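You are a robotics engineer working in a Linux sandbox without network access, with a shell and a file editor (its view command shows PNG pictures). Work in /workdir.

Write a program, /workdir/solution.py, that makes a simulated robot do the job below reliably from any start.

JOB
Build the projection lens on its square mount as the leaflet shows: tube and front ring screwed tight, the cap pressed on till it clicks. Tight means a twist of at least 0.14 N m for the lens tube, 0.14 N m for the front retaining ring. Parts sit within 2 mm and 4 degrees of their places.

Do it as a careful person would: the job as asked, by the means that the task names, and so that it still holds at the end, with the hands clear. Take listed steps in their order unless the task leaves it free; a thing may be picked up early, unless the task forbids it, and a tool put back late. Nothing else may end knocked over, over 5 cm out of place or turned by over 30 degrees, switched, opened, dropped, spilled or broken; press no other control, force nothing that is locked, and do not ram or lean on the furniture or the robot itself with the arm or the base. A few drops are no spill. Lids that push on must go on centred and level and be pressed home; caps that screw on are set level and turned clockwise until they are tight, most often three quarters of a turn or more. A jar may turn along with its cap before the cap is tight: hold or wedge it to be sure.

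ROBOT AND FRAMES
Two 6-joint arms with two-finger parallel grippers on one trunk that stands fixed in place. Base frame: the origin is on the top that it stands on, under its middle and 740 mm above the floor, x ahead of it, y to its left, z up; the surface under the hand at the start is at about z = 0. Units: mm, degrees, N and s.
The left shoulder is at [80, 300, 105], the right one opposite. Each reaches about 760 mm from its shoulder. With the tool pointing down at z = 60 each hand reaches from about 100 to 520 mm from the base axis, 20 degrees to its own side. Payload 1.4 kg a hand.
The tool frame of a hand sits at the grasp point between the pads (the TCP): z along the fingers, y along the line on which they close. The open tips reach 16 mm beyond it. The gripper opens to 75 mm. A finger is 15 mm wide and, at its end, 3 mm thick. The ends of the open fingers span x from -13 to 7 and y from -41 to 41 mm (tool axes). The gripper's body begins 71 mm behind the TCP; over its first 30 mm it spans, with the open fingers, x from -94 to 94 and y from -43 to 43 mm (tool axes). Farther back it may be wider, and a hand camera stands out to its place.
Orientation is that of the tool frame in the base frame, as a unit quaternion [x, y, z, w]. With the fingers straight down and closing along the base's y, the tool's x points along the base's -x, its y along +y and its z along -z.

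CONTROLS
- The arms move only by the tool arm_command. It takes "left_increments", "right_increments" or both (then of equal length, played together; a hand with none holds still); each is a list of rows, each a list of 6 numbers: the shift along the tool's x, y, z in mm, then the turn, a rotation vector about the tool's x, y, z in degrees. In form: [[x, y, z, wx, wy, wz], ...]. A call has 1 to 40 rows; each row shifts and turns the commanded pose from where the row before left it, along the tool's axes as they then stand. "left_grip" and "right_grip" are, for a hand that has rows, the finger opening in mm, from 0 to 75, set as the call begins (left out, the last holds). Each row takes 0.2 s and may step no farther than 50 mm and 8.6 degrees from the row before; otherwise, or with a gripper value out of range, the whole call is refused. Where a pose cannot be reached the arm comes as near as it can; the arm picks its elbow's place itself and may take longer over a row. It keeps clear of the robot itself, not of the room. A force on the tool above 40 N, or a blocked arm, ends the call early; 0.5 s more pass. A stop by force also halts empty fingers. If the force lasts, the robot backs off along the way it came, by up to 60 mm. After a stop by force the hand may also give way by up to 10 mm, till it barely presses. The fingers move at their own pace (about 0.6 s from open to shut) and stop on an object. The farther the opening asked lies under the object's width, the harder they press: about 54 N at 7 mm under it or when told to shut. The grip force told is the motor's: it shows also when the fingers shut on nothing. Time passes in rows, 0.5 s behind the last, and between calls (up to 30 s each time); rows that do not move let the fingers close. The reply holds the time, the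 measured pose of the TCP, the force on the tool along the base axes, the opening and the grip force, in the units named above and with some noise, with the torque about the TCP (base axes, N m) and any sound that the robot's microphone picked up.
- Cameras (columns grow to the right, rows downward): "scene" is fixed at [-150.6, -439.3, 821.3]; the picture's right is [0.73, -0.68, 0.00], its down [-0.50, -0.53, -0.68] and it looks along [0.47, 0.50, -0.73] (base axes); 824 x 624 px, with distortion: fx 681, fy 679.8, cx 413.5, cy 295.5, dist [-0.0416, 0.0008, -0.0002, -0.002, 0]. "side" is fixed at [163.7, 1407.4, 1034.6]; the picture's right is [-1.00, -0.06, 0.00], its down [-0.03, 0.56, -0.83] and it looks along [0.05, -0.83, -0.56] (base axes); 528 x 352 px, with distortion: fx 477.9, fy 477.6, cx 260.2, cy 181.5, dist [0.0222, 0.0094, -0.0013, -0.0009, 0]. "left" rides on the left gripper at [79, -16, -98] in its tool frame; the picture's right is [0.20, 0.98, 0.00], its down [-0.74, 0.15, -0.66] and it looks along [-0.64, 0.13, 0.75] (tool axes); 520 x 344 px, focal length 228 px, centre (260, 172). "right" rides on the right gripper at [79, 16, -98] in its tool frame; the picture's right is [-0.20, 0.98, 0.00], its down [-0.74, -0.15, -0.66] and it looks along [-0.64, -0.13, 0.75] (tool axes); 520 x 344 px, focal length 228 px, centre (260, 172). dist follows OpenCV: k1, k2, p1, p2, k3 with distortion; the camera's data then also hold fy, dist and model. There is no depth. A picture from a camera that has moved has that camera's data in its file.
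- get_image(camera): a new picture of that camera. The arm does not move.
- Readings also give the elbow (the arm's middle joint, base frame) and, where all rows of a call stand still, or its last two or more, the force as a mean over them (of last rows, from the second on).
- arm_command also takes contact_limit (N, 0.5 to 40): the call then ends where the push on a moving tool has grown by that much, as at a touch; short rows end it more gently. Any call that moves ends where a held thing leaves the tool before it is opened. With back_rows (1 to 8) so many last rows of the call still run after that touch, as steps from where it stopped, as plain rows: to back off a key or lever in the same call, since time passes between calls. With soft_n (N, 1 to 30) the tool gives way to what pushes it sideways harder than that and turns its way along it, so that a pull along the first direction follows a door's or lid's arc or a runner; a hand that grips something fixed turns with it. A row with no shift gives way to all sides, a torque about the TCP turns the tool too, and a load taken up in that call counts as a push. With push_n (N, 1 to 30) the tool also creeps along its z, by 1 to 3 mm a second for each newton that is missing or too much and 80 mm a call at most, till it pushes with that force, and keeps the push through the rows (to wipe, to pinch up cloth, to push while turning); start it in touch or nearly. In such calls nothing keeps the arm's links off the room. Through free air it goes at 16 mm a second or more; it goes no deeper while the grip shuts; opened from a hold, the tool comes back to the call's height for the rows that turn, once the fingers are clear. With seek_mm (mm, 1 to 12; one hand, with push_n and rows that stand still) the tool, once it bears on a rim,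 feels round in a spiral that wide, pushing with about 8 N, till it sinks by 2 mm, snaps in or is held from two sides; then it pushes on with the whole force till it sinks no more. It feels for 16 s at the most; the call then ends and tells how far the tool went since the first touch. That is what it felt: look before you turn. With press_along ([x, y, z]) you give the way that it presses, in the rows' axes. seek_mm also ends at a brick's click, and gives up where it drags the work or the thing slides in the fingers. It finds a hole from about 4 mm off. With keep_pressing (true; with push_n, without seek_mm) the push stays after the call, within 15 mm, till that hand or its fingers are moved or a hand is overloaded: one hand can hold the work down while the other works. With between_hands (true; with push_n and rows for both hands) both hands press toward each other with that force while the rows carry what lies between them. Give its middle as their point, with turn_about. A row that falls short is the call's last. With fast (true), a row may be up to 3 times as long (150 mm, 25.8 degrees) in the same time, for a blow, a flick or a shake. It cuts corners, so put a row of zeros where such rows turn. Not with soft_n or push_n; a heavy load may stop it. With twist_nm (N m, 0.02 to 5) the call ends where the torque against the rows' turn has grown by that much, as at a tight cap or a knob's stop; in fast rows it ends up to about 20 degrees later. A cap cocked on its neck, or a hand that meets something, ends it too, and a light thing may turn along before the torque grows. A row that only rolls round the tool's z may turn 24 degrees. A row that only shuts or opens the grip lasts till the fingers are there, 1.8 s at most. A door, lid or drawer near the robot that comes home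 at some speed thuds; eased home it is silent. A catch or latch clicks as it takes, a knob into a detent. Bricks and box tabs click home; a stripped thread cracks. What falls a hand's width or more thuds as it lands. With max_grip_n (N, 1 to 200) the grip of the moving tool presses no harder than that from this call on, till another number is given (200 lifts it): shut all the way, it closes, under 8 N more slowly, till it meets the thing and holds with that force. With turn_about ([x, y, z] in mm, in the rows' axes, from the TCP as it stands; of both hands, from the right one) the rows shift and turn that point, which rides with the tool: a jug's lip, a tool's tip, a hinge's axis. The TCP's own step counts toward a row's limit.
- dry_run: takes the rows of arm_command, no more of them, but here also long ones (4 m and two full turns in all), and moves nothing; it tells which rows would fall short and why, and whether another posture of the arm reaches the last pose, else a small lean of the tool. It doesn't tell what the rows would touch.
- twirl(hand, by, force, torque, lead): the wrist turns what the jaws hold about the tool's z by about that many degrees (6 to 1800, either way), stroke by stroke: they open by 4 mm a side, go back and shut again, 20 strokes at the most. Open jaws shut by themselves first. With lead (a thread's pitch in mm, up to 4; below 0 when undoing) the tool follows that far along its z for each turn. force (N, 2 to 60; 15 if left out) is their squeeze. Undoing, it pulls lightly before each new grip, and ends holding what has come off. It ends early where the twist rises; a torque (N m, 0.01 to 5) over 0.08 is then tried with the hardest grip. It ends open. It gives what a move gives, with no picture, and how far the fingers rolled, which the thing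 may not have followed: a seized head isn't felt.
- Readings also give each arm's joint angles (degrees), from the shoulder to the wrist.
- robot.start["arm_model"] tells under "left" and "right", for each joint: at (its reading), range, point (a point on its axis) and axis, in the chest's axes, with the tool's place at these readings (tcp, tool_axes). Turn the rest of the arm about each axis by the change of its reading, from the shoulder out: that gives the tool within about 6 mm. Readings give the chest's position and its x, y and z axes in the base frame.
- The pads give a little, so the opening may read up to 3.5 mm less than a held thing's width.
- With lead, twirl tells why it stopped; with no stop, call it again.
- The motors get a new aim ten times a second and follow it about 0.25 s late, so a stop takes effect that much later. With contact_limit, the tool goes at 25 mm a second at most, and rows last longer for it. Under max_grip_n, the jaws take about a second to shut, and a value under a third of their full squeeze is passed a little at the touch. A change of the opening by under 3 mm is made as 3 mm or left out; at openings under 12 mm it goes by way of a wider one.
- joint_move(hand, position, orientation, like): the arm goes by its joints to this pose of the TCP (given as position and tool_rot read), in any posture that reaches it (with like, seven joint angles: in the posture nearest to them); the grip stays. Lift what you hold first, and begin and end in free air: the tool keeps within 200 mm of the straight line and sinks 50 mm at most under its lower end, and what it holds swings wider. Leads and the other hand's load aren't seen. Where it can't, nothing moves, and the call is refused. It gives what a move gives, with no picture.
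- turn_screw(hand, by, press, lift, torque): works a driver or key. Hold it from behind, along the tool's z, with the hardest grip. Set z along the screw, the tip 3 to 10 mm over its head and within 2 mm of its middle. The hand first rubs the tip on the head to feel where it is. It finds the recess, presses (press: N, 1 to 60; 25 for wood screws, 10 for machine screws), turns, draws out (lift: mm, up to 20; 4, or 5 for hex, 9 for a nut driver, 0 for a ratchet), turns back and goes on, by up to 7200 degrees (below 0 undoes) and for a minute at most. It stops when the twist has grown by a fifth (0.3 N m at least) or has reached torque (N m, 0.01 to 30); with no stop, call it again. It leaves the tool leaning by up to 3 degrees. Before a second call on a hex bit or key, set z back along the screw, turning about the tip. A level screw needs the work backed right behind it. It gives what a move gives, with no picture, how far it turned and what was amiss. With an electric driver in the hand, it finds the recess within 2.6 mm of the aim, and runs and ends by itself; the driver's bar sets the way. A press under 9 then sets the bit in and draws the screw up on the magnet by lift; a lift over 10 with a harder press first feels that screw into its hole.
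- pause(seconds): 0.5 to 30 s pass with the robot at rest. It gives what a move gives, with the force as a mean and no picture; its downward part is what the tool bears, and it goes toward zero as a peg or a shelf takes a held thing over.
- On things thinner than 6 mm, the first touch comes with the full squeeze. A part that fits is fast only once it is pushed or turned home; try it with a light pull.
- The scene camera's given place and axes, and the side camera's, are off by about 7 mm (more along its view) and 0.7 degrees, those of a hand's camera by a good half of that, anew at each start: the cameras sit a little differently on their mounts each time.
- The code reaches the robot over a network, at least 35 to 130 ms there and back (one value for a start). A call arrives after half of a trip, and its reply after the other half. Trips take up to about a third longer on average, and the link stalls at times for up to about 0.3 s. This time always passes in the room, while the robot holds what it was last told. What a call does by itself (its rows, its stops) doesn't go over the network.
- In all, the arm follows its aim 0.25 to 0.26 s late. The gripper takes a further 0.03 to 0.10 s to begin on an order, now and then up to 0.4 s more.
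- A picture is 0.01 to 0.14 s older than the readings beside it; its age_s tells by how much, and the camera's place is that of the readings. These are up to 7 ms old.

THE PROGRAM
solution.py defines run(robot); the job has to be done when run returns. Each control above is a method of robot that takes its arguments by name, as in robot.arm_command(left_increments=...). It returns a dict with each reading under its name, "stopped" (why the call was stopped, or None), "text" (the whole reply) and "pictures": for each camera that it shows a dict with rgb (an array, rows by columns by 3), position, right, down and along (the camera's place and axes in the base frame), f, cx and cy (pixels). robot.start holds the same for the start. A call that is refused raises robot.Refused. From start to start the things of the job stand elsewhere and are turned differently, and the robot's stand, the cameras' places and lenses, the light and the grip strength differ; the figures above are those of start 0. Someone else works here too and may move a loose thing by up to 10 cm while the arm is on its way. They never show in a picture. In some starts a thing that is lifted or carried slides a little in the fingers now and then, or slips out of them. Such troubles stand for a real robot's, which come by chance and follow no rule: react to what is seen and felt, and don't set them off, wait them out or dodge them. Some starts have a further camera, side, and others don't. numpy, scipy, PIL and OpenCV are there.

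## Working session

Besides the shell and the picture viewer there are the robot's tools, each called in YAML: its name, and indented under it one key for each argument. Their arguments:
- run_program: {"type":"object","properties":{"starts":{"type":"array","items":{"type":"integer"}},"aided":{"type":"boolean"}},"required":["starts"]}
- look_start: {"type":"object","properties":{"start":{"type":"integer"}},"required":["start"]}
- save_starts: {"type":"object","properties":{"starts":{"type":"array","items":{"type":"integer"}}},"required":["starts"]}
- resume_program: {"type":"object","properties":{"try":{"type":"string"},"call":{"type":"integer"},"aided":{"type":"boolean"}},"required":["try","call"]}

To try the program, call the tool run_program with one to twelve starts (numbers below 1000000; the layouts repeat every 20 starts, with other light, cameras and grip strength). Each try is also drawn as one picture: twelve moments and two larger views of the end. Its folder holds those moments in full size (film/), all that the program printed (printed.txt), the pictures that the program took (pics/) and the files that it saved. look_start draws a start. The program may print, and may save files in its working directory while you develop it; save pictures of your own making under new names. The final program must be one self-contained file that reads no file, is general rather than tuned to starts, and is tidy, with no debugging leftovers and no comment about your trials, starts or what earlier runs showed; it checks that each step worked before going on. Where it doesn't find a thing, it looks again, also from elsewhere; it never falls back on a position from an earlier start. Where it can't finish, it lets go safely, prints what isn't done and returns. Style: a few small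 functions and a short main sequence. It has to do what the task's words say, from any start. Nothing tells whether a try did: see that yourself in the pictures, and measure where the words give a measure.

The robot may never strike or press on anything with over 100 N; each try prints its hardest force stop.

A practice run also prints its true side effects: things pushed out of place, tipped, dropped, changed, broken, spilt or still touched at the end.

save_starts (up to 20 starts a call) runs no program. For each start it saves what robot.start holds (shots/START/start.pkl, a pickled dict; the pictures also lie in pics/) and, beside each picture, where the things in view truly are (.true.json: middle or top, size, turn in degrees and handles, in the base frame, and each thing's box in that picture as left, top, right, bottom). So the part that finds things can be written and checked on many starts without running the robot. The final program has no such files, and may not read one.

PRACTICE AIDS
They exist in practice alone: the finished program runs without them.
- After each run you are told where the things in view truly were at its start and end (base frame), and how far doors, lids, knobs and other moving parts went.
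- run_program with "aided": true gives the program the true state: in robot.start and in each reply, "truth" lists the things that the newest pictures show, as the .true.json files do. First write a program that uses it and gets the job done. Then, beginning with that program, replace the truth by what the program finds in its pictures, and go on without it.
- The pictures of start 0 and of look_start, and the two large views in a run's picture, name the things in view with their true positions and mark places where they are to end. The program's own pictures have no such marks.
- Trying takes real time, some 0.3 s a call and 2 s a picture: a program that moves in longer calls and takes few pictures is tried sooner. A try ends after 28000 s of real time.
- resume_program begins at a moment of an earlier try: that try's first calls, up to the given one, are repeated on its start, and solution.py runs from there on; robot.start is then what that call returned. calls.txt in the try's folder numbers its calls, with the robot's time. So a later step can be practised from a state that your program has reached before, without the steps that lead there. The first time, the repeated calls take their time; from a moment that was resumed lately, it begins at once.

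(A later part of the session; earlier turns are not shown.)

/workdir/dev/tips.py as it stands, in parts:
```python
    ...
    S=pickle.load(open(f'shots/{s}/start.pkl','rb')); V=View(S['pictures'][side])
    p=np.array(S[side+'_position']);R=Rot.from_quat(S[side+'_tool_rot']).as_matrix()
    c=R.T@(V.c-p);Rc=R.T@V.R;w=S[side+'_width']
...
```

View /tmp/a.png

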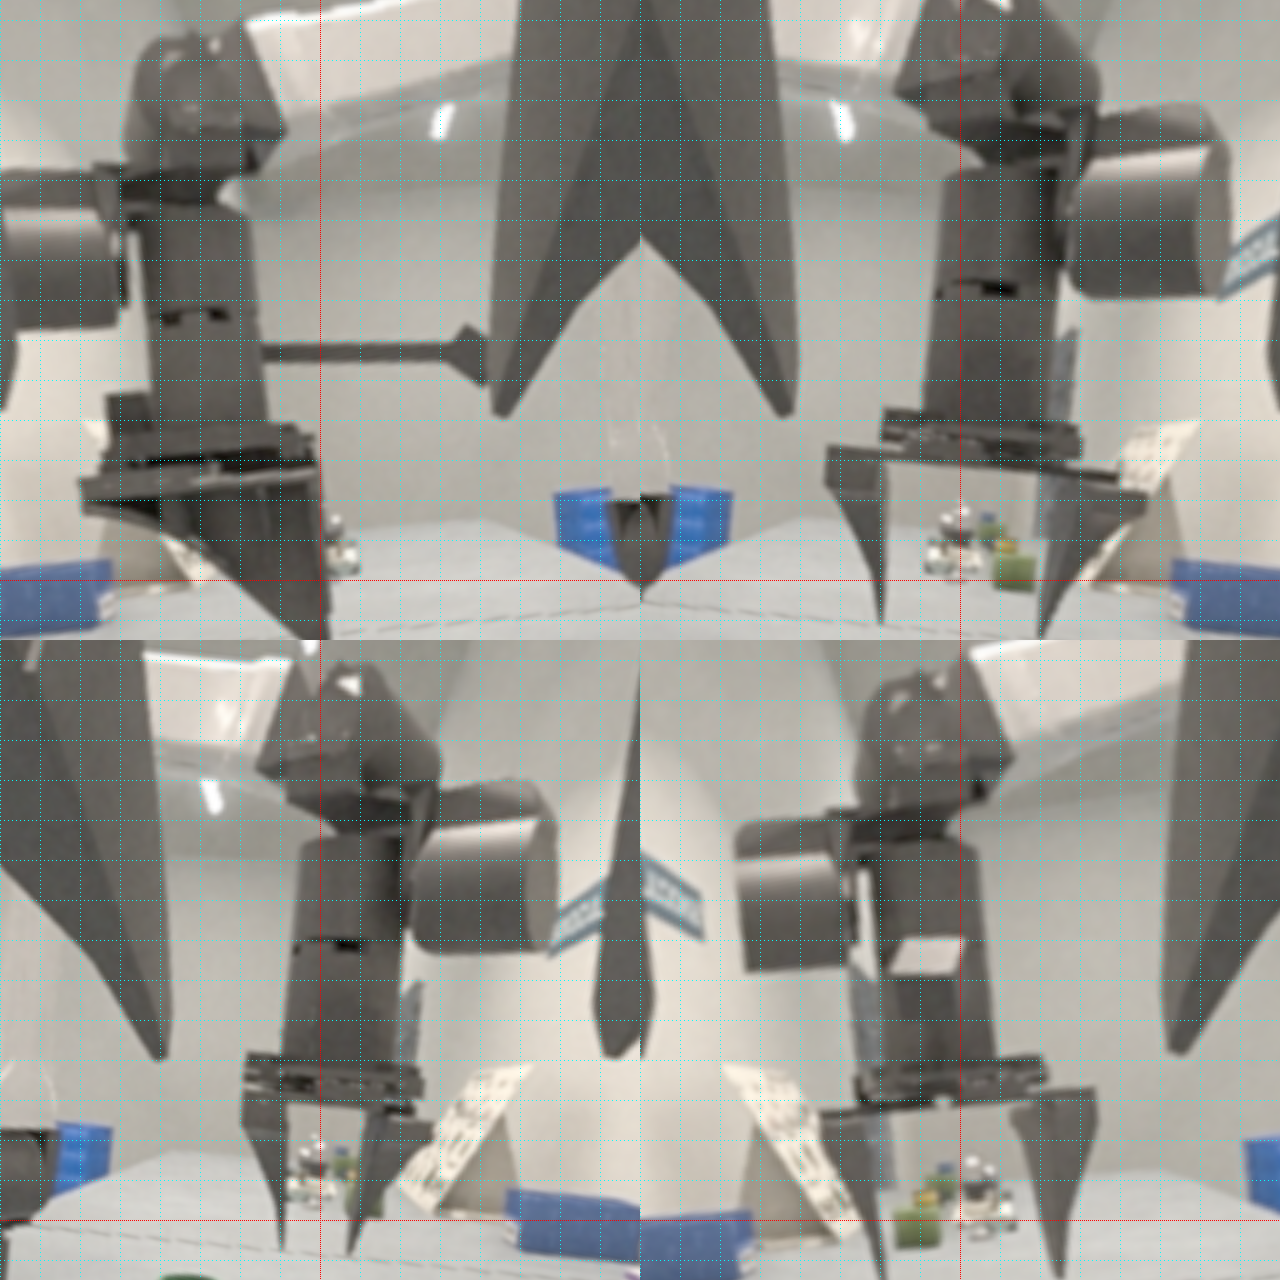

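```bash
cd /workdir; mkdir -p src; cat > src/a_base.py <<'EOF'
"""Builds the projection lens on its square mount, step by step as the leaflet shows.

All lengths are in mm. A pose is a pair (position, rotation matrix) in the base frame. The pose
of a part is the middle of its foot, with its own z along its axis.
"""
from dataclasses import dataclass

import cv2
import numpy as np
from scipy.spatial.transform import Rotation

X, Y, Z = np.eye(3)
DEG = np.pi / 180
norm = np.linalg.norm


class Trouble(Exception):
    """A step did not work."""


def turn(vector):
    return cv2.Rodrigues(np.asarray(vector, float))[0]


def turn_between(start, end):
    return Rotation.from_matrix(end @ start.T).as_rotvec()


def heading(vector):
    return np.arctan2(vector[1], vector[0])


def wrap(angle):
    return (angle + np.pi) % (2 * np.pi) - np.pi


def flat(vector):
    return vector * [1, 1, 0]


def pointing_down(yaw, pitch=0.0):
    """Tool axes with the camera looking toward yaw; a positive pitch lifts the camera."""
    return turn(Z * yaw) @ np.diag([-1.0, 1.0, -1.0]) @ turn(Y * pitch)


def lean(axes):
    return np.arccos(np.clip(axes[2, 2], -1, 1))


def compose(outer, inner):
    return outer[0] + outer[1] @ inner[0], outer[1] @ inner[1]


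def inverse(pose):
    return -pose[1].T @ pose[0], pose[1].T


EOF
cat > src/c_view.py <<'EOF'
# ---------------------------------------------------------------- pictures

class View:
    """A picture with the pose of its camera."""

    def __init__(self, picture, pose=None):
        self.rgb = cv2.GaussianBlur(picture["rgb"].astype(np.float32), (0, 0), 0.7)
        self.eye, self.axes = pose or camera_pose(picture)
        self.focal = np.array([picture["f"], picture.get("fy", picture["f"])])
        self.centre = np.array([picture["cx"], picture["cy"]]) - 0.5
        self.dist = picture.get("dist")

    def project(self, points):
        local = (points - self.eye) @ self.axes
        spot = np.clip(local[..., :2] / np.maximum(local[..., 2:], 1e-3), -1.5, 1.5)
        if self.dist is not None:
            k1, k2, p1, p2, k3 = self.dist
            x, y = spot[..., 0], spot[..., 1]
            r = x * x + y * y
            gain = 1 + r * (k1 + r * (k2 + r * k3))
            spot = np.stack([x * gain + 2 * p1 * x * y + p2 * (r + 2 * x * x),
                             y * gain + 2 * p2 * x * y + p1 * (r + 2 * y * y)], -1)
        return spot * self.focal + self.centre

    def inside(self, pixels):
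        return np.all((pixels > 2) & (pixels < np.array(self.rgb.shape[1::-1]) - 3), -1)

    def read(self, pixels):
        """The colours at an array of pixels of shape (n, m, 2)."""
        return cv2.remap(self.rgb, pixels.astype(np.float32), None, cv2.INTER_CUBIC,
                         borderMode=cv2.BORDER_REPLICATE)


def camera_pose(picture):
    axes = np.array([picture["right"], picture["down"], picture["along"]]).T
    return np.array(picture["position"], float), Rotation.from_matrix(axes).as_matrix()


def find_edges(view, points, tangents, outward, shade, reach):
    """Near each point of an outline, where the shade drops on the way outward."""
    pixels = view.project(points)
    normals = (view.project(points + 0.1 * tangents) - pixels)[:, ::-1] * [1, -1]
    normals /= norm(normals, axis=1, keepdims=True) + 1e-9
    normals *= np.sign(np.sum(normals * (view.project(points + 0.1 * outward) - pixels), 1))[:, None]
    steps = np.arange(-reach - 1, reach + 1.01, 0.5)
    profile = view.read(pixels[:, None] + steps[:, None] * normals[:, None]) @ shade
    drop, steps = profile[:, :-2] - profile[:, 2:], steps[2:-2]
    before, here, after = drop[:, :-2], drop[:, 1:-1], drop[:, 2:]
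    peaks = np.maximum(here, 0) * (here > before) * (here >= after)
    best = np.arange(len(points)), np.argmax(peaks * np.exp(-0.5 * (steps / reach) ** 2), 1)
    bend = np.minimum(before[best] - 2 * here[best] + after[best], -1e-6)
    shift = steps[best[1]] + np.clip(0.25 * (before[best] - after[best]) / bend, -0.5, 0.5)
    return normals, shift, peaks[best] * view.inside(pixels)


@dataclass
class Fit:
    pose: tuple
    information: np.ndarray
    match: float


def track(view, outline, shade, pose, spread, reaches=(6, 4, 3, 2, 2, 1.5)):
    """Moves a pose till its outline lies on the edges of the picture.

    spread is how far the pose may be off: three shifts and three turns, along the base axes.
    """
    prior, moved = np.diag(1 / np.square(spread)), np.zeros(6)
    for reach in reaches:
        points, tangents, outward = outline(pose[1].T @ (view.eye - pose[0]))
        arms = points @ pose[1].T
        points = pose[0] + arms
        normals, shift, strength = find_edges(view, points, tangents @ pose[1].T,
                                              outward @ pose[1].T, shade, reach)
        pixels = view.project(points)
        slope = np.stack([np.sum((view.project(points + 0.1 * axis) - pixels) * normals, 1) * 10
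                          for axis in (X, Y, Z)], 1)
        slope = np.hstack([slope, np.cross(arms, slope)])
        clear = np.clip(strength / max(4.0, 0.4 * np.percentile(strength, 70)), 0, 1) ** 2
        step = np.zeros(6)
        for scale in reach * np.array([1, 0.5, 0.3, 0.22, 0.22]):
            weight = clear / (1 + ((shift - slope @ step) / scale) ** 2) ** 2 / EDGE_NOISE ** 2
            information = slope.T @ (slope * weight[:, None])
            step = np.linalg.solve(information + prior, slope.T @ (weight * shift) - prior @ moved)
        moved += step
        pose = pose[0] + step[:3], turn(step[3:]) @ pose[1]
    return Fit(pose, information, float(np.mean(clear * (np.abs(shift - slope @ step) < 0.7))))


def plate_outline(eye):
    """The straight edges of the fixture's plate."""
    along = np.linspace(-1, 1, 20)[:, None]
    sides = [(sign * out, side) for sign in (1, -1) for out, side in ((X, Y), (Y, X))]
    points = [out * (PLATE @ np.abs(out)) + along * side * (PLATE @ side - 9) + PLATE * Z
              for out, side in sides]
    return (np.vstack(points), np.repeat([side for _, side in sides], len(along), 0),
            np.repeat([out for out, _ in sides], len(along), 0))


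def find_plate(view, guess, slack):
    """The fixture's pose, searched for within slack of a guess."""
    points, _, outward = plate_outline(None)
    steps = np.arange(-slack, slack + 1, 1.5)
    shifts = np.stack(np.meshgrid(steps, steps, [0.0]), -1).reshape(-1, 1, 3)
    inner, outer = (view.read(view.project(guess[0] + shifts + (points + way * outward) @ guess[1].T))
                    @ BRIGHT for way in (-2.5, 2.5))
    best = shifts[np.argmax(np.clip(inner - outer, -10, 30).mean(1)), 0]
    spread = [slack / 2] * 3 + [0.12 * slack * DEG] * 3
    return track(view, plate_outline, BRIGHT, (guess[0] + best, guess[1]), spread)


def finger_tip(view, guess):
    """The pixel of the dark finger's point near a guess, or None if its backdrop isn't plain."""
    corner = guess.astype(int) - [25, 22]
    patch = view.rgb[corner[1]:corner[1] + 50, corner[0]:corner[0] + 50] @ BRIGHT
    patch = cv2.resize(patch, None, fx=4, fy=4, interpolation=cv2.INTER_CUBIC)
    level = (np.percentile(patch[-30:], 12) + np.median(patch[:80])) / 2
    labels = cv2.connectedComponents((patch < level).astype(np.uint8))[1]
    rows, columns = np.nonzero(labels == 1 + np.argmax(np.bincount(labels[-1], minlength=2)[1:]))
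    if len(rows) == 0 or rows.min() < 16:
        return None
    top, middle = rows.min(), columns[rows < rows.min() + 6].mean()
    around = patch[top - 16:top - 8, max(0, int(middle) - 20):int(middle) + 20]
    if np.ptp(around) > 0.25 * level or abs(around.mean() / np.median(patch[:80]) - 1) > 0.2:
        return None
    return corner + np.array([middle + 0.5, top]) / 4 - 0.5


EOF
cat > src/d_arm.py <<'EOF'
# ---------------------------------------------------------------- arms

class Arm:
    """One arm, moved and read in true poses.

    Its readings are off by a zero error in each joint, and its camera sits a little off its
    stated place. Both are learnt from pictures of the fixture and of the finger tips.
    """

    def __init__(self, robot, side):
        self.robot, self.side = robot, side
        model, chest = robot.start["arm_model"][side], np.array(robot.start["chest position"])
        self.home = np.radians(model["at"])[JOINTS]
        self.limits = np.radians(model["range"])[JOINTS].T
        self.points = np.array(model["point"])[JOINTS] + chest
        self.spins = np.array(model["axis"])[JOINTS]
        self.spins /= norm(self.spins, axis=1, keepdims=True)
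        self.tool = (np.array(model["tcp"]) + chest,
                     Rotation.from_matrix(np.array(model["tool_axes"]).T).as_matrix())
        self.base = flat(self.points[0])
        self.errors = np.zeros(12)  # joint zeros, camera turn, base shift
        self.doubt = np.diag(np.square([1.6 * DEG] * 6 + [0.25 * DEG] * 3 + [10, 10, 1.5]))
        self.take(robot.start)
        self.aim = self.joints.copy()
        self.stated_camera = compose(inverse(self.forward(self.joints)[:2]),
                                     camera_pose(robot.start["pictures"][side]))
        self.camera_shifts = []
        self.learn_camera(robot.start["pictures"][side])

    def forward(self, joints):
        """The tool's pose, and the point and axis of each joint."""
        pose, points, spins = (np.zeros(3), np.eye(3)), [], []
        for point, spin, angle in zip(self.points, self.spins, joints - self.home):
            points.append(pose[0] + pose[1] @ point)
            spins.append(pose[1] @ spin)
            axes = turn(spin * angle)
            pose = compose(pose, (point - axes @ point, axes))
        return *compose(pose, self.tool), np.array(points), np.array(spins)

    def solve(self, pose, joints, rounds=30):
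        """The joint angles for a pose, and how far they miss it."""
        for _ in range(rounds):
            place, axes, points, spins = self.forward(joints)
            miss = np.r_[pose[0] - place, 200 * turn_between(axes, pose[1])]
            if norm(miss) < 0.02:
                break
            slope = np.hstack([np.cross(spins, place - points), 200 * spins])
            step = np.linalg.solve(slope @ slope.T + 20 * np.eye(6), slope @ miss)
            joints = joints + step * min(1, 0.5 / np.abs(step).max())
        return joints, norm(miss)

    def joints_for(self, pose, near=None):
        """The readings at which the tool truly has this pose, or None if it can't get there."""
        if near is None:
            near = self.home.copy()
            swing = heading(pose[0] - self.base)
            near[0] = swing * self.spins[0, 2]
            near[5] = wrap(heading(Z * 0 + np.cross(pose[1][:, 1], Z)) - swing) * self.spins[5, 2]
        joints, miss = self.solve((pose[0] - self.errors[9:], pose[1]), near + self.errors[:6])
        joints = joints - self.errors[:6]
        return joints if miss < 0.5 and self.room(joints) > 1.5 * DEG else None

    def room(self, joints):
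        return min((joints - self.limits[0]).min(), (self.limits[1] - joints).min())

    def pose_at(self, joints):
        place, axes = self.forward(joints + self.errors[:6])[:2]
        return place + self.errors[9:], axes

    @property
    def pose(self):
        return self.pose_at(self.joints)

    @property
    def camera(self):
        """The camera's pose in the tool frame."""
        shift = np.median(self.camera_shifts, 0) if self.camera_shifts else 0
        axes = turn(self.errors[6:9])
        return FINGER_TIP * [1, 0, 1] + axes @ (self.stated_camera[0] + shift - FINGER_TIP * [1, 0, 1]), \
            axes @ self.stated_camera[1]

    def take(self, reply):
        read = (np.array(reply[self.side + "_position"]),
                Rotation.from_quat(reply[self.side + "_tool_rot"]).as_matrix())
        self.joints = self.solve(read, np.radians(reply[self.side + "_joint angles"])[JOINTS])[0]
        self.width = reply[self.side + "_width"]
        self.reply = reply

    def rows(self, path):
        """The rows that lead the command through a list of joint angles."""
        poses = [self.forward(joints)[:2] for joints in [self.aim, *path]]
        steps = [compose(inverse(a), b) for a, b in zip(poses, poses[1:])]
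        return [[*map(float, shift), *map(float, turn_between(np.eye(3), axes) / DEG)]
                for shift, axes in steps]

    def follow(self, path, grip=None, **options):
        """Plays a path; tells why it was stopped, if it was."""
        for first in range(0, len(path), 40):
            part = path[first:first + 40]
            options[self.side + "_increments"] = self.rows(part)
            if grip is not None:
                options[self.side + "_grip"] = float(grip)
            self.take(self.robot.arm_command(**options))
            self.aim = self.joints.copy() if self.reply["stopped"] else part[-1]
            if self.reply["stopped"]:
                return self.reply["stopped"]
        return None

    def path(self, *poses, step=30.0, start=None):
        """Joint angles that swing the tool round the arm's base through these poses."""
        joints = self.aim if start is None else start
        path, last = [], self.pose_at(joints)
        for pose in poses:
            goal = self.joints_for(pose)
            if goal is None:
                raise Trouble("a pose is out of reach")
            ends = [flat(p[0] - self.base) for p in (last, pose)]
            span = np.abs(goal - joints)
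            count = int(max(1.2 * norm(pose[0] - last[0]) / step, norm(span) / (6.5 * DEG))) + 1
            for share in np.arange(1, count + 1) / count:
                blend = joints + share * (goal - joints)
                swing = heading(ends[0]) + share * wrap(heading(ends[1]) - heading(ends[0]))
                reach = norm(ends[0]) + share * (norm(ends[1]) - norm(ends[0]))
                place = (self.base + turn(Z * swing) @ X * reach
                         + Z * (last[0][2] + share * (pose[0][2] - last[0][2])))
                exact = self.joints_for((place, self.pose_at(blend)[1]), blend)
                path.append(blend if exact is None else exact)
            joints, last = goal, pose
        return path

    def go(self, *poses, step=30.0, **options):
        stopped = self.follow(self.path(*poses, step=step), **options)
        if stopped:
            raise Trouble(f"the {self.side} arm was stopped: {stopped}")

    def shake(self, joints, size=1.0):
        """A dying shake about these joint angles: it leaves no joint held off by friction."""
        return [joints + SHAKE * size * (-1) ** k * (1 - k / 20) for k in range(21)]

    def settle(self, pose, within=1.0, grip=None):
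        """Brings the tool to rest at a pose in free air."""
        for _ in range(3):
            path = self.path(pose)
            if self.follow(path + self.shake(path[-1]), grip):
                raise Trouble(f"the {self.side} arm was stopped: {self.reply['stopped']}")
            self.aim = self.joints.copy()
            if norm((self.pose[0] - pose[0]) * [1, 1, 0.5]) < within:
                break

    def grip(self, width, force=None):
        options = {} if force is None else {"max_grip_n": force}
        self.follow([self.aim], width, **options)

    def look(self):
        picture = self.robot.get_image(camera=self.side)["pictures"][self.side]
        if self.width > 45:
            self.learn_camera(picture)
        return View(picture, compose(self.pose, self.camera))

    def learn_camera(self, picture):
        """Finds the camera's place on the hand from where it sees the two finger tips."""
        view = View(picture, self.stated_camera)
        tips = np.array([(FINGER_TIP + Y * self.width / 2) * [1, way, 1] for way in (1, -1)])
        seen = [finger_tip(view, pixel) for pixel in view.project(tips)]
        if seen[0] is None or seen[1] is None:
            return
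        shift = np.zeros(3)
        for _ in range(4):
            pixels = view.project(tips - shift)
            slope = np.stack([(view.project(tips - shift - axis) - pixels).ravel() for axis in (X, Y, Z)], 1)
            miss = (seen - pixels).ravel()
            shift = shift + np.linalg.lstsq(slope, miss, rcond=None)[0]
        if norm(miss) < 1.0 and norm(shift) < 15:
            self.camera_shifts.append(shift)

    def learn_joints(self, fit, mount):
        """Corrects the arm's errors so that the fixture is seen where it stands."""
        place, axes, points, spins = self.forward(self.joints + self.errors[:6])
        points, spins = np.vstack([points, [place] * 3]) + self.errors[9:], np.vstack([spins, axes.T])
        slope = np.hstack([np.vstack([np.cross(spins, fit.pose[0] - points).T, spins.T]), np.eye(6, 3)])
        miss = np.r_[mount[0] - fit.pose[0], turn_between(fit.pose[1], mount[1])]
        noise = (np.linalg.inv(fit.information + 1e-6 * np.eye(6))
                 + np.diag(np.square([1.0] * 3 + [0.2 * DEG] * 3)))
        gain = self.doubt @ slope.T @ np.linalg.inv(slope @ self.doubt @ slope.T + noise)
        self.errors = self.errors + gain @ miss
        self.doubt = self.doubt - gain @ slope @ self.doubt


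EOF
cat > src/b_const.py <<'EOF'
BRIGHT = np.ones(3, np.float32) / 3
PLATE = np.array([45.35, 52.43, 8.0])  # half length, half width and height of the fixture's plate
EDGE_NOISE = 0.5  # px
JOINTS = [0, 1, 3, 4, 5, 6]
FINGER_TIP = np.array([6.7, 2.0, 16.0])
SHAKE = np.array([0.9, 1.2, 1.2, 1.8, 1.2, 1.5]) * DEG


EOF
cat > dev/harness.py <<'EOF'
"""dev only: loads src/*.py as one module, records calls, pictures and truth"""
import glob,pickle,types,sys,time,traceback,numpy as np
np.set_printoptions(suppress=True,linewidth=170,precision=2)
def source(): return ''.join(open(f).read() for f in sorted(glob.glob('/workdir/src/*.py')))
def load(src=None):
    m=types.ModuleType('core'); sys.modules['core']=m
    src=src or source()
    import linecache; linecache.cache['core.py']=(len(src),None,src.splitlines(True),'core.py')
    exec(compile(src,'core.py','exec'),m.__dict__); return m
class Rec:
    def __init__(s,robot):
        s.robot=robot;s.start=robot.start;s.Refused=robot.Refused;s.n=0;s.npic=0;s.t=0
        s.truth={t['name']:t for t in robot.start.get('truth',[])}
        s.f=open('log.txt','w',buffering=1); s.data=[]
    def log(s,*a): print(f'[{s.n} p{s.npic} {s.t:.0f}s]',*[np.round(x,2) if isinstance(x,(np.ndarray,float)) else x for x in a],file=s.f)
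    def __getattr__(s,k):
        fn=getattr(s.robot,k)
        def call(**a):
            r=fn(**a); s.n+=1; s.t=r.get('t',s.t)
            if k=='get_image': s.npic+=1; s.lastpic=r['pictures'][a['camera']]
            for t in r.get('truth',[]): s.truth[t['name']]=t
            if r.get('stopped') and k!='dry_run': s.log('STOPPED',r['stopped'])
            extra=[l for l in r['text'].split('\n') if not l.startswith(('t:','left_','right_','chest','left joints','right joints','taken'))]
            if extra and k not in('dry_run','get_image'): s.log('TEXT',extra)
            return r
        return call
    def save(s): pickle.dump(dict(data=s.data,start=s.start),open('data.pkl','wb'))
EOF
cat > solution.py <<'EOF'
import sys; sys.path.insert(0,'/workdir/dev')
from harness import *
C=load(); globals().update({k:v for k,v in C.__dict__.items() if k[0]!='_'})
def run(robot):
    rb=Rec(robot); T=rb.truth
    arms=[Arm(rb,s) for s in('left','right')]
    mount=(flat(np.array(T['square lens mount']['centre'])),np.eye(3))
    def park(A): A.go((A.base+turn(Z*np.sign(A.base[1])*.5)@X*230+Z*130,pointing_down(np.sign(A.base[1])*.5)))
    for A in arms: park(A)
    def snap(A,tag):
        v=A.look(); rb.data.append(dict(tag=tag,pic=rb.lastpic,cam=(v.eye,v.axes),tool=A.pose,truth=dict(rb.truth),side=A.side,width=A.width)); return v
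    try:
      for A in arms:
        d=mount[0]-A.base; az=heading(d); r=min(norm(d)+10,390)
        for k,(dy,z,pit) in enumerate(((0,110,0),(40,80,0),(-40,80,0))):
            R=pointing_down(az+dy*DEG,-(10+max(0,norm(d)-400)*.2)*DEG); p=A.base+d/norm(d)*r+Z*z
            A.go((p,R)); A.follow([A.aim]*2); v=snap(A,'cal'); f=find_plate(v,mount,36 if k==0 else 8)
            rb.log(A.side,f.match,f.pose[0]-mount[0],turn_between(mount[1],f.pose[1])/DEG,A.camera_shifts[-1:],len(A.camera_shifts))
            if f.match>.5: A.learn_joints(f,mount)
        rb.log(A.errors[:9]/DEG,A.errors[9:])
        for n,t in list(T.items()):
            c=np.array(t['centre'])
            if t['size'][0]>57 or c[2]>40 or min(arms,key=lambda a:norm(a.base-c)) is not A: continue
            az=heading(c-A.base); top=t['foot_top_z'][1]
            A.go((flat(A.pose[0])+Z*110,A.pose[1])) if A.joints_for((flat(A.pose[0])+Z*110,A.pose[1])) is not None else 0
            first=True
            for dy,back,z,pit in((0,0,65,0),(0,25,38,0),(50,0,30,0),(-50,5,40,-15),(0,0,32,-25),(0,10,30,15)):
                R=pointing_down(az+dy*DEG,pit*DEG); p=flat(c)+Z*(top+z)-pointing_down(az+dy*DEG)[:,0]*back
                if A.joints_for((p,R)) is None or norm(flat(c)-A.base)<190: continue
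                if first and A.joints_for((flat(p)+Z*110,R)) is not None: A.go((flat(p)+Z*110,R))
                first=False
                A.go((p,R)); A.follow([A.aim]*2); snap(A,n)
        A.go((flat(A.pose[0])+Z*110,pointing_down(heading(A.pose[0]-A.base),-.4))); park(A)
        rb.log(np.array(A.camera_shifts).std(0),len(A.camera_shifts))
    except Exception: rb.log(traceback.format_exc())
    rb.save()
EOF
```

```text
(no output)
```

run_program:
  starts: [1,11,18]
  aided: true

```text
start 1: the program ran to its end; ended at 265 s after 213 calls; force stops 0; side effects: none; picture: runs/010_start1/film.png
truly, at the start (base frame, mm): blue lens cell middle [230.0, 81.0, 8.0], turned 81.0 degrees; spacer ring middle [414.0, -169.0, 8.0], turned -96.0 degrees; gold lens cell middle [167.0, -119.0, 9.0], turned -109.0 degrees; aperture stop middle [360.0, -36.0, 7.0], turned -2.0 degrees; red lens cell middle [201.0, -10.0, 7.0], turned 163.0 degrees; ribbed grip ring middle [393.0, 352.0, 13.0], turned 40.0 degrees; lens tube middle [238.0, -203.0, 23.0], turned -105.0 degrees; front retaining ring middle [251.0, -101.0, 10.0], turned -61.0 degrees; orange dust cap middle [293.0, 165.0, 6.0], turned -110.0 degrees; dust blower middle [665.0, -310.0, 66.0], turned -90.0 degrees; square lens mount middle [330.0, 40.0, 16.0], turned -90.0 degrees; sealed lens paper pack middle [660.0, 430.0, 23.0], turned -85.0 degrees; lens leaflet middle [610.0, 59.0, 133.0], turned -88.0 degrees
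truly, at the end (base frame, mm): blue lens cell middle [168.0, 67.0, 8.0], turned 83.0 degrees; spacer ring middle [414.0, -169.0, 8.0], turned -96.0 degrees; gold lens cell middle [167.0, -119.0, 9.0], turned -109.0 degrees; aperture stop middle [360.0, -36.0, 7.0], turned -2.0 degrees; red lens cell middle [201.0, -10.0, 7.0], turned 163.0 degrees; ribbed grip ring middle [393.0, 352.0, 13.0], turned 40.0 degrees; lens tube middle [238.0, -203.0, 23.0], turned -105.0 degrees; front retaining ring middle [251.0, -101.0, 10.0], turned -61.0 degrees; orange dust cap middle [293.0, 165.0, 6.0], turned -110.0 degrees; square lens mount middle [330.0, 40.0, 16.0], turned -90.0 degrees; sealed lens paper pack middle [660.0, 430.0, 23.0], turned -85.0 degrees; dust blower middle [665.0, -310.0, 66.0], turned -90.0 degrees

start 11: the program ran to its end; ended at 237 s after 203 calls; force stops 0; side effects: none; picture: runs/010_start11/film.png
truly, at the start (base frame, mm): blue lens cell middle [251.0, 78.0, 8.0], turned -58.0 degrees; spacer ring middle [348.0, -69.0, 8.0], turned 176.0 degrees; gold lens cell middle [332.0, 299.0, 9.0], turned 177.0 degrees; aperture stop middle [411.0, 112.0, 7.0], turned -136.0 degrees; red lens cell middle [234.0, -78.0, 7.0], turned -11.0 degrees; ribbed grip ring middle [403.0, 360.0, 13.0], turned -140.0 degrees; lens tube middle [348.0, -260.0, 32.0], turned -81.0 degrees; front retaining ring middle [239.0, -160.0, 10.0], turned -39.0 degrees; orange dust cap middle [352.0, 219.0, 6.0], turned -58.0 degrees; dust blower middle [665.0, -310.0, 66.0], turned -90.0 degrees; square lens mount middle [330.0, 40.0, 16.0], turned -90.0 degrees; sealed lens paper pack middle [660.0, 430.0, 23.0], turned -85.0 degrees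; lens leaflet middle [626.0, 69.0, 133.0], turned -86.0 degrees
truly, at the end (base frame, mm): blue lens cell middle [251.0, 78.0, 8.0], turned -58.0 degrees; spacer ring middle [348.0, -69.0, 8.0], turned 176.0 degrees; gold lens cell middle [332.0, 299.0, 9.0], turned 177.0 degrees; aperture stop middle [411.0, 112.0, 7.0], turned -136.0 degrees; red lens cell middle [234.0, -78.0, 7.0], turned -11.0 degrees; ribbed grip ring middle [403.0, 360.0, 13.0], turned -140.0 degrees; lens tube middle [348.0, -260.0, 32.0], turned -81.0 degrees; front retaining ring middle [239.0, -160.0, 10.0], turned -39.0 degrees; orange dust cap middle [352.0, 219.0, 6.0], turned -58.0 degrees; square lens mount middle [330.0, 40.0, 16.0], turned -90.0 degrees; sealed lens paper pack middle [660.0, 430.0, 23.0], turned -85.0 degrees; dust blower middle [665.0, -310.0, 66.0], turned -90.0 degrees

start 18: the program ran to its end; ended at 244 s after 195 calls; force stops 0; side effects: none; picture: runs/010_start18/film.png
truly, at the start (base frame, mm): blue lens cell middle [162.0, 196.0, 8.0], turned 110.0 degrees; spacer ring middle [321.0, -101.0, 8.0], turned 172.0 degrees; gold lens cell middle [250.0, 66.0, 9.0], turned -160.0 degrees; aperture stop middle [294.0, -218.0, 7.0], turned -152.0 degrees; red lens cell middle [345.0, 1.0, 7.0], turned -93.0 degrees; ribbed grip ring middle [352.0, 368.0, 13.0], turned 141.0 degrees; lens tube middle [320.0, -301.0, 23.0], turned -106.0 degrees; front retaining ring middle [212.0, -99.0, 10.0], turned -126.0 degrees; orange dust cap middle [257.0, 217.0, 6.0], turned 59.0 degrees; dust blower middle [615.0, -360.0, 66.0], turned -90.0 degrees; sealed lens paper pack middle [610.0, 380.0, 23.0], turned -85.0 degrees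; lens leaflet middle [561.0, -11.0, 133.0], turned -80.0 degrees; square lens mount middle [280.0, -10.0, 16.0], turned -90.0 degrees
truly, at the end (base frame, mm): blue lens cell middle [162.0, 196.0, 8.0], turned 110.0 degrees; spacer ring middle [269.0, -97.0, 8.0], turned 167.0 degrees; gold lens cell middle [250.0, 66.0, 9.0], turned -160.0 degrees; aperture stop middle [294.0, -218.0, 7.0], turned -152.0 degrees; red lens cell middle [345.0, 1.0, 7.0], turned -93.0 degrees; ribbed grip ring middle [352.0, 368.0, 13.0], turned 141.0 degrees; lens tube middle [320.0, -301.0, 23.0], turned -106.0 degrees; front retaining ring middle [212.0, -99.0, 10.0], turned -126.0 degrees; orange dust cap middle [257.0, 217.0, 6.0], turned 59.0 degrees; sealed lens paper pack middle [610.0, 380.0, 23.0], turned -85.0 degrees; dust blower middle [615.0, -360.0, 66.0], turned -90.0 degrees; square lens mount middle [280.0, -10.0, 16.0], turned -90.0 degrees
```

```bash
cd /workdir; cat runs/010*/log.txt
```

```text
[5 p1 9s] left 0.86 [ -3.51 -13.03   1.09] [-4.05  0.1  -1.63] [array([-0.74,  3.67, -2.  ])] 1
[8 p2 12s] left 1.0 [-0.04  1.    1.13] [-0.44 -0.33  0.1 ] [array([-0.74,  3.67, -2.  ])] 1
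[11 p3 17s] left 0.85 [-0.23 -2.47  0.17] [-0.85 -0.07 -0.21] [array([-0.74,  3.67, -2.  ])] 1
[11 p3 17s] [0.22 0.05 0.39 2.23 3.25 1.26 0.03 0.24 0.  ] [ 6.45 -7.01  0.45]
[89 p26 113s] [0.08 0.04 0.13] 15
[92 p27 118s] right 1.0 [-2.6  10.17  4.26] [ 2.58 -0.26 -1.81] [array([-0.34,  1.76,  1.22])] 1
[95 p28 121s] right 0.99 [-0.16  0.76 -0.34] [ 0.68  0.14 -0.09] [array([-0.34,  1.76,  1.22])] 1
[98 p29 126s] right 0.94 [0.1  0.35 1.52] [-0.33 -1.24 -0.34] [array([-0.34,  1.76,  1.22])] 1
[98 p29 126s] [ 0.34  0.27 -0.01  1.82  0.7  -1.83  0.06  0.47 -0.06] [9.1  0.3  0.37]
[213 p63 265s] [0.35 0.21 0.54] 17
[5 p1 9s] left 0.77 [ 0.16  4.58 -0.49] [ 0.65  0.88 -0.04] [array([-0.89, -0.71,  1.92])] 1
[8 p2 12s] left 0.98 [ 1.6   1.25 -0.19] [-0.11 -0.11  0.27] [array([-0.89, -0.71,  1.92])] 1
[11 p3 16s] left 0.85 [-1.06 -1.59  0.88] [-0.07  0.21 -0.38] [array([-0.89, -0.71,  1.92])] 1
[11 p3 16s] [ 0.19 -0.18  0.09 -0.83  0.17  0.16 -0.05  0.07 -0.  ] [-3.63 -0.95 -0.13]
[120 p36 140s] [0.06 0.04 0.11] 20
[123 p37 145s] right 1.0 [  3.48 -15.66  -8.46] [-4.04  1.16  4.7 ] [array([-3.08,  0.6 ,  1.65])] 2
[126 p38 149s] right 0.99 [ 1.99 -0.47  1.65] [0.1  0.33 0.05] [array([-3.08,  0.6 ,  1.65])] 2
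[129 p39 153s] right 0.94 [-0.75 -0.06  1.47] [-0.45 -0.73 -0.09] [array([-3.08,  0.6 ,  1.65])] 2
[129 p39 153s] [-0.85 -0.3  -0.62 -2.7  -0.66  4.04  0.07  0.1   0.07] [-17.2    0.12  -0.41]
[203 p61 237s] [0.08 0.04 0.18] 16
[5 p1 10s] left 0.8 [ 1.2   4.22 -0.5 ] [ 0.71  1.08 -2.68] [array([-1.49,  1.18, -1.83])] 2
[8 p2 13s] left 0.99 [ 1.33  0.56 -0.  ] [-0.14  0.04  0.17] [array([-1.49,  1.18, -1.83])] 2
[11 p3 17s] left 0.82 [-0.97 -1.99  0.97] [ 0.07  0.14 -0.35] [array([-1.49,  1.18, -1.83])] 2
[11 p3 17s] [-0.44 -0.2   0.15 -1.06  0.7   2.06 -0.06  0.02 -0.03] [-7.99 -1.28 -0.11]
[88 p26 113s] [0.09 0.04 0.07] 19
[91 p27 118s] right 0.93 [-4.26  4.61  1.12] [ 1.93  1.7  -0.69] [array([10.33,  2.03, -2.27])] 1
[94 p28 121s] right 0.99 [-1.46  1.32  0.1 ] [0.46 0.43 0.22] [array([10.33,  2.03, -2.27])] 1
[97 p29 125s] right 0.98 [ 1.62 -0.69  0.26] [-0.07 -0.48 -0.32] [array([10.19,  1.97, -2.2 ])] 2
[97 p29 125s] [ 0.48 -0.02  0.28  0.3   2.34 -0.6   0.07  0.25 -0.02] [-0.28  3.66  0.06]
[195 p58 244s] [0.09 0.02 0.07] 8
```

```bash
cd /workdir; ls; ls src dev runs; wc -l src/*; cat src/a_base.py src/b_const.py src/c_view.py
```

```text
dev
pics
runs
shots
solution.py
src
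start0
dev:
__pycache__
base0.py
cal1.py
cal2.py
cal3.py
harness.py
kin.py
mont.py
tips.py
vis0.py

runs:
002_start11
003_start0
004_start0
005_start1
005_start13
005_start18
005_start5
006_start1
007_start1
008_start0
009_start0
010_start1
010_start11
010_start18

src:
a_base.py
b_const.py
c_view.py
d_arm.py
   57 src/a_base.py
    8 src/b_const.py
  128 src/c_view.py
  188 src/d_arm.py
  381 total
"""Builds the projection lens on its square mount, step by step as the leaflet shows.

All lengths are in mm. A pose is a pair (position, rotation matrix) in the base frame. The pose
of a part is the middle of its foot, with its own z along its axis.
"""
from dataclasses import dataclass

import cv2
import numpy as np
from scipy.spatial.transform import Rotation

X, Y, Z = np.eye(3)
DEG = np.pi / 180
norm = np.linalg.norm


class Trouble(Exception):
    """A step did not work."""


def turn(vector):
    return cv2.Rodrigues(np.asarray(vector, float))[0]


def turn_between(start, end):
    return Rotation.from_matrix(end @ start.T).as_rotvec()


def heading(vector):
    return np.arctan2(vector[1], vector[0])


def wrap(angle):
    return (angle + np.pi) % (2 * np.pi) - np.pi


def flat(vector):
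    return vector * [1, 1, 0]


def pointing_down(yaw, pitch=0.0):
    """Tool axes with the camera looking toward yaw; a positive pitch lifts the camera."""
    return turn(Z * yaw) @ np.diag([-1.0, 1.0, -1.0]) @ turn(Y * pitch)


def lean(axes):
    return np.arccos(np.clip(axes[2, 2], -1, 1))


def compose(outer, inner):
    return outer[0] + outer[1] @ inner[0], outer[1] @ inner[1]


def inverse(pose):
    return -pose[1].T @ pose[0], pose[1].T


BRIGHT = np.ones(3, np.float32) / 3
PLATE = np.array([45.35, 52.43, 8.0])  # half length, half width and height of the fixture's plate
EDGE_NOISE = 0.5  # px
JOINTS = [0, 1, 3, 4, 5, 6]
FINGER_TIP = np.array([6.7, 2.0, 16.0])
SHAKE = np.array([0.9, 1.2, 1.2, 1.8, 1.2, 1.5]) * DEG


# ---------------------------------------------------------------- pictures

class View:
    """A picture with the pose of its camera."""

    def __init__(self, picture, pose=None):
        self.rgb = cv2.GaussianBlur(picture["rgb"].astype(np.float32), (0, 0), 0.7)
        self.eye, self.axes = pose or camera_pose(picture)
        self.focal = np.array([picture["f"], picture.get("fy", picture["f"])])
        self.centre = np.array([picture["cx"], picture["cy"]]) - 0.5
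        self.dist = picture.get("dist")

    def project(self, points):
        local = (points - self.eye) @ self.axes
        spot = np.clip(local[..., :2] / np.maximum(local[..., 2:], 1e-3), -1.5, 1.5)
        if self.dist is not None:
            k1, k2, p1, p2, k3 = self.dist
            x, y = spot[..., 0], spot[..., 1]
            r = x * x + y * y
            gain = 1 + r * (k1 + r * (k2 + r * k3))
            spot = np.stack([x * gain + 2 * p1 * x * y + p2 * (r + 2 * x * x),
                             y * gain + 2 * p2 * x * y + p1 * (r + 2 * y * y)], -1)
        return spot * self.focal + self.centre

    def inside(self, pixels):
        return np.all((pixels > 2) & (pixels < np.array(self.rgb.shape[1::-1]) - 3), -1)

    def read(self, pixels):
        """The colours at an array of pixels of shape (n, m, 2)."""
        return cv2.remap(self.rgb, pixels.astype(np.float32), None, cv2.INTER_CUBIC,
                         borderMode=cv2.BORDER_REPLICATE)


def camera_pose(picture):
    axes = np.array([picture["right"], picture["down"], picture["along"]]).T
    return np.array(picture["position"], float), Rotation.from_matrix(axes).as_matrix()


def find_edges(view, points, tangents, outward, shade, reach):
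    """Near each point of an outline, where the shade drops on the way outward."""
    pixels = view.project(points)
    normals = (view.project(points + 0.1 * tangents) - pixels)[:, ::-1] * [1, -1]
    normals /= norm(normals, axis=1, keepdims=True) + 1e-9
    normals *= np.sign(np.sum(normals * (view.project(points + 0.1 * outward) - pixels), 1))[:, None]
    steps = np.arange(-reach - 1, reach + 1.01, 0.5)
    profile = view.read(pixels[:, None] + steps[:, None] * normals[:, None]) @ shade
    drop, steps = profile[:, :-2] - profile[:, 2:], steps[2:-2]
    before, here, after = drop[:, :-2], drop[:, 1:-1], drop[:, 2:]
    peaks = np.maximum(here, 0) * (here > before) * (here >= after)
    best = np.arange(len(points)), np.argmax(peaks * np.exp(-0.5 * (steps / reach) ** 2), 1)
    bend = np.minimum(before[best] - 2 * here[best] + after[best], -1e-6)
    shift = steps[best[1]] + np.clip(0.25 * (before[best] - after[best]) / bend, -0.5, 0.5)
    return normals, shift, peaks[best] * view.inside(pixels)


@dataclass
class Fit:
    pose: tuple
    information: np.ndarray
    match: float


def track(view, outline, shade, pose, spread, reaches=(6, 4, 3, 2, 2, 1.5)):
    """Moves a pose till its outline lies on the edges of the picture.

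    spread is how far the pose may be off: three shifts and three turns, along the base axes.
    """
    prior, moved = np.diag(1 / np.square(spread)), np.zeros(6)
    for reach in reaches:
        points, tangents, outward = outline(pose[1].T @ (view.eye - pose[0]))
        arms = points @ pose[1].T
        points = pose[0] + arms
        normals, shift, strength = find_edges(view, points, tangents @ pose[1].T,
                                              outward @ pose[1].T, shade, reach)
        pixels = view.project(points)
        slope = np.stack([np.sum((view.project(points + 0.1 * axis) - pixels) * normals, 1) * 10
                          for axis in (X, Y, Z)], 1)
        slope = np.hstack([slope, np.cross(arms, slope)])
        clear = np.clip(strength / max(4.0, 0.4 * np.percentile(strength, 70)), 0, 1) ** 2
        step = np.zeros(6)
        for scale in reach * np.array([1, 0.5, 0.3, 0.22, 0.22]):
            weight = clear / (1 + ((shift - slope @ step) / scale) ** 2) ** 2 / EDGE_NOISE ** 2
            information = slope.T @ (slope * weight[:, None])
            step = np.linalg.solve(information + prior, slope.T @ (weight * shift) - prior @ moved)
        moved += step
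        pose = pose[0] + step[:3], turn(step[3:]) @ pose[1]
    return Fit(pose, information, float(np.mean(clear * (np.abs(shift - slope @ step) < 0.7))))


def plate_outline(eye):
    """The straight edges of the fixture's plate."""
    along = np.linspace(-1, 1, 20)[:, None]
    sides = [(sign * out, side) for sign in (1, -1) for out, side in ((X, Y), (Y, X))]
    points = [out * (PLATE @ np.abs(out)) + along * side * (PLATE @ side - 9) + PLATE * Z
              for out, side in sides]
    return (np.vstack(points), np.repeat([side for _, side in sides], len(along), 0),
            np.repeat([out for out, _ in sides], len(along), 0))


def find_plate(view, guess, slack):
    """The fixture's pose, searched for within slack of a guess."""
    points, _, outward = plate_outline(None)
    steps = np.arange(-slack, slack + 1, 1.5)
    shifts = np.stack(np.meshgrid(steps, steps, [0.0]), -1).reshape(-1, 1, 3)
    inner, outer = (view.read(view.project(guess[0] + shifts + (points + way * outward) @ guess[1].T))
                    @ BRIGHT for way in (-2.5, 2.5))
    best = shifts[np.argmax(np.clip(inner - outer, -10, 30).mean(1)), 0]
    spread = [slack / 2] * 3 + [0.12 * slack * DEG] * 3
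    return track(view, plate_outline, BRIGHT, (guess[0] + best, guess[1]), spread)


def finger_tip(view, guess):
    """The pixel of the dark finger's point near a guess, or None if its backdrop isn't plain."""
    corner = guess.astype(int) - [25, 22]
    patch = view.rgb[corner[1]:corner[1] + 50, corner[0]:corner[0] + 50] @ BRIGHT
    patch = cv2.resize(patch, None, fx=4, fy=4, interpolation=cv2.INTER_CUBIC)
    level = (np.percentile(patch[-30:], 12) + np.median(patch[:80])) / 2
    labels = cv2.connectedComponents((patch < level).astype(np.uint8))[1]
    rows, columns = np.nonzero(labels == 1 + np.argmax(np.bincount(labels[-1], minlength=2)[1:]))
    if len(rows) == 0 or rows.min() < 16:
        return None
    top, middle = rows.min(), columns[rows < rows.min() + 6].mean()
    around = patch[top - 16:top - 8, max(0, int(middle) - 20):int(middle) + 20]
    if np.ptp(around) > 0.25 * level or abs(around.mean() / np.median(patch[:80]) - 1) > 0.2:
        return None
    return corner + np.array([middle + 0.5, top]) / 4 - 0.5
```

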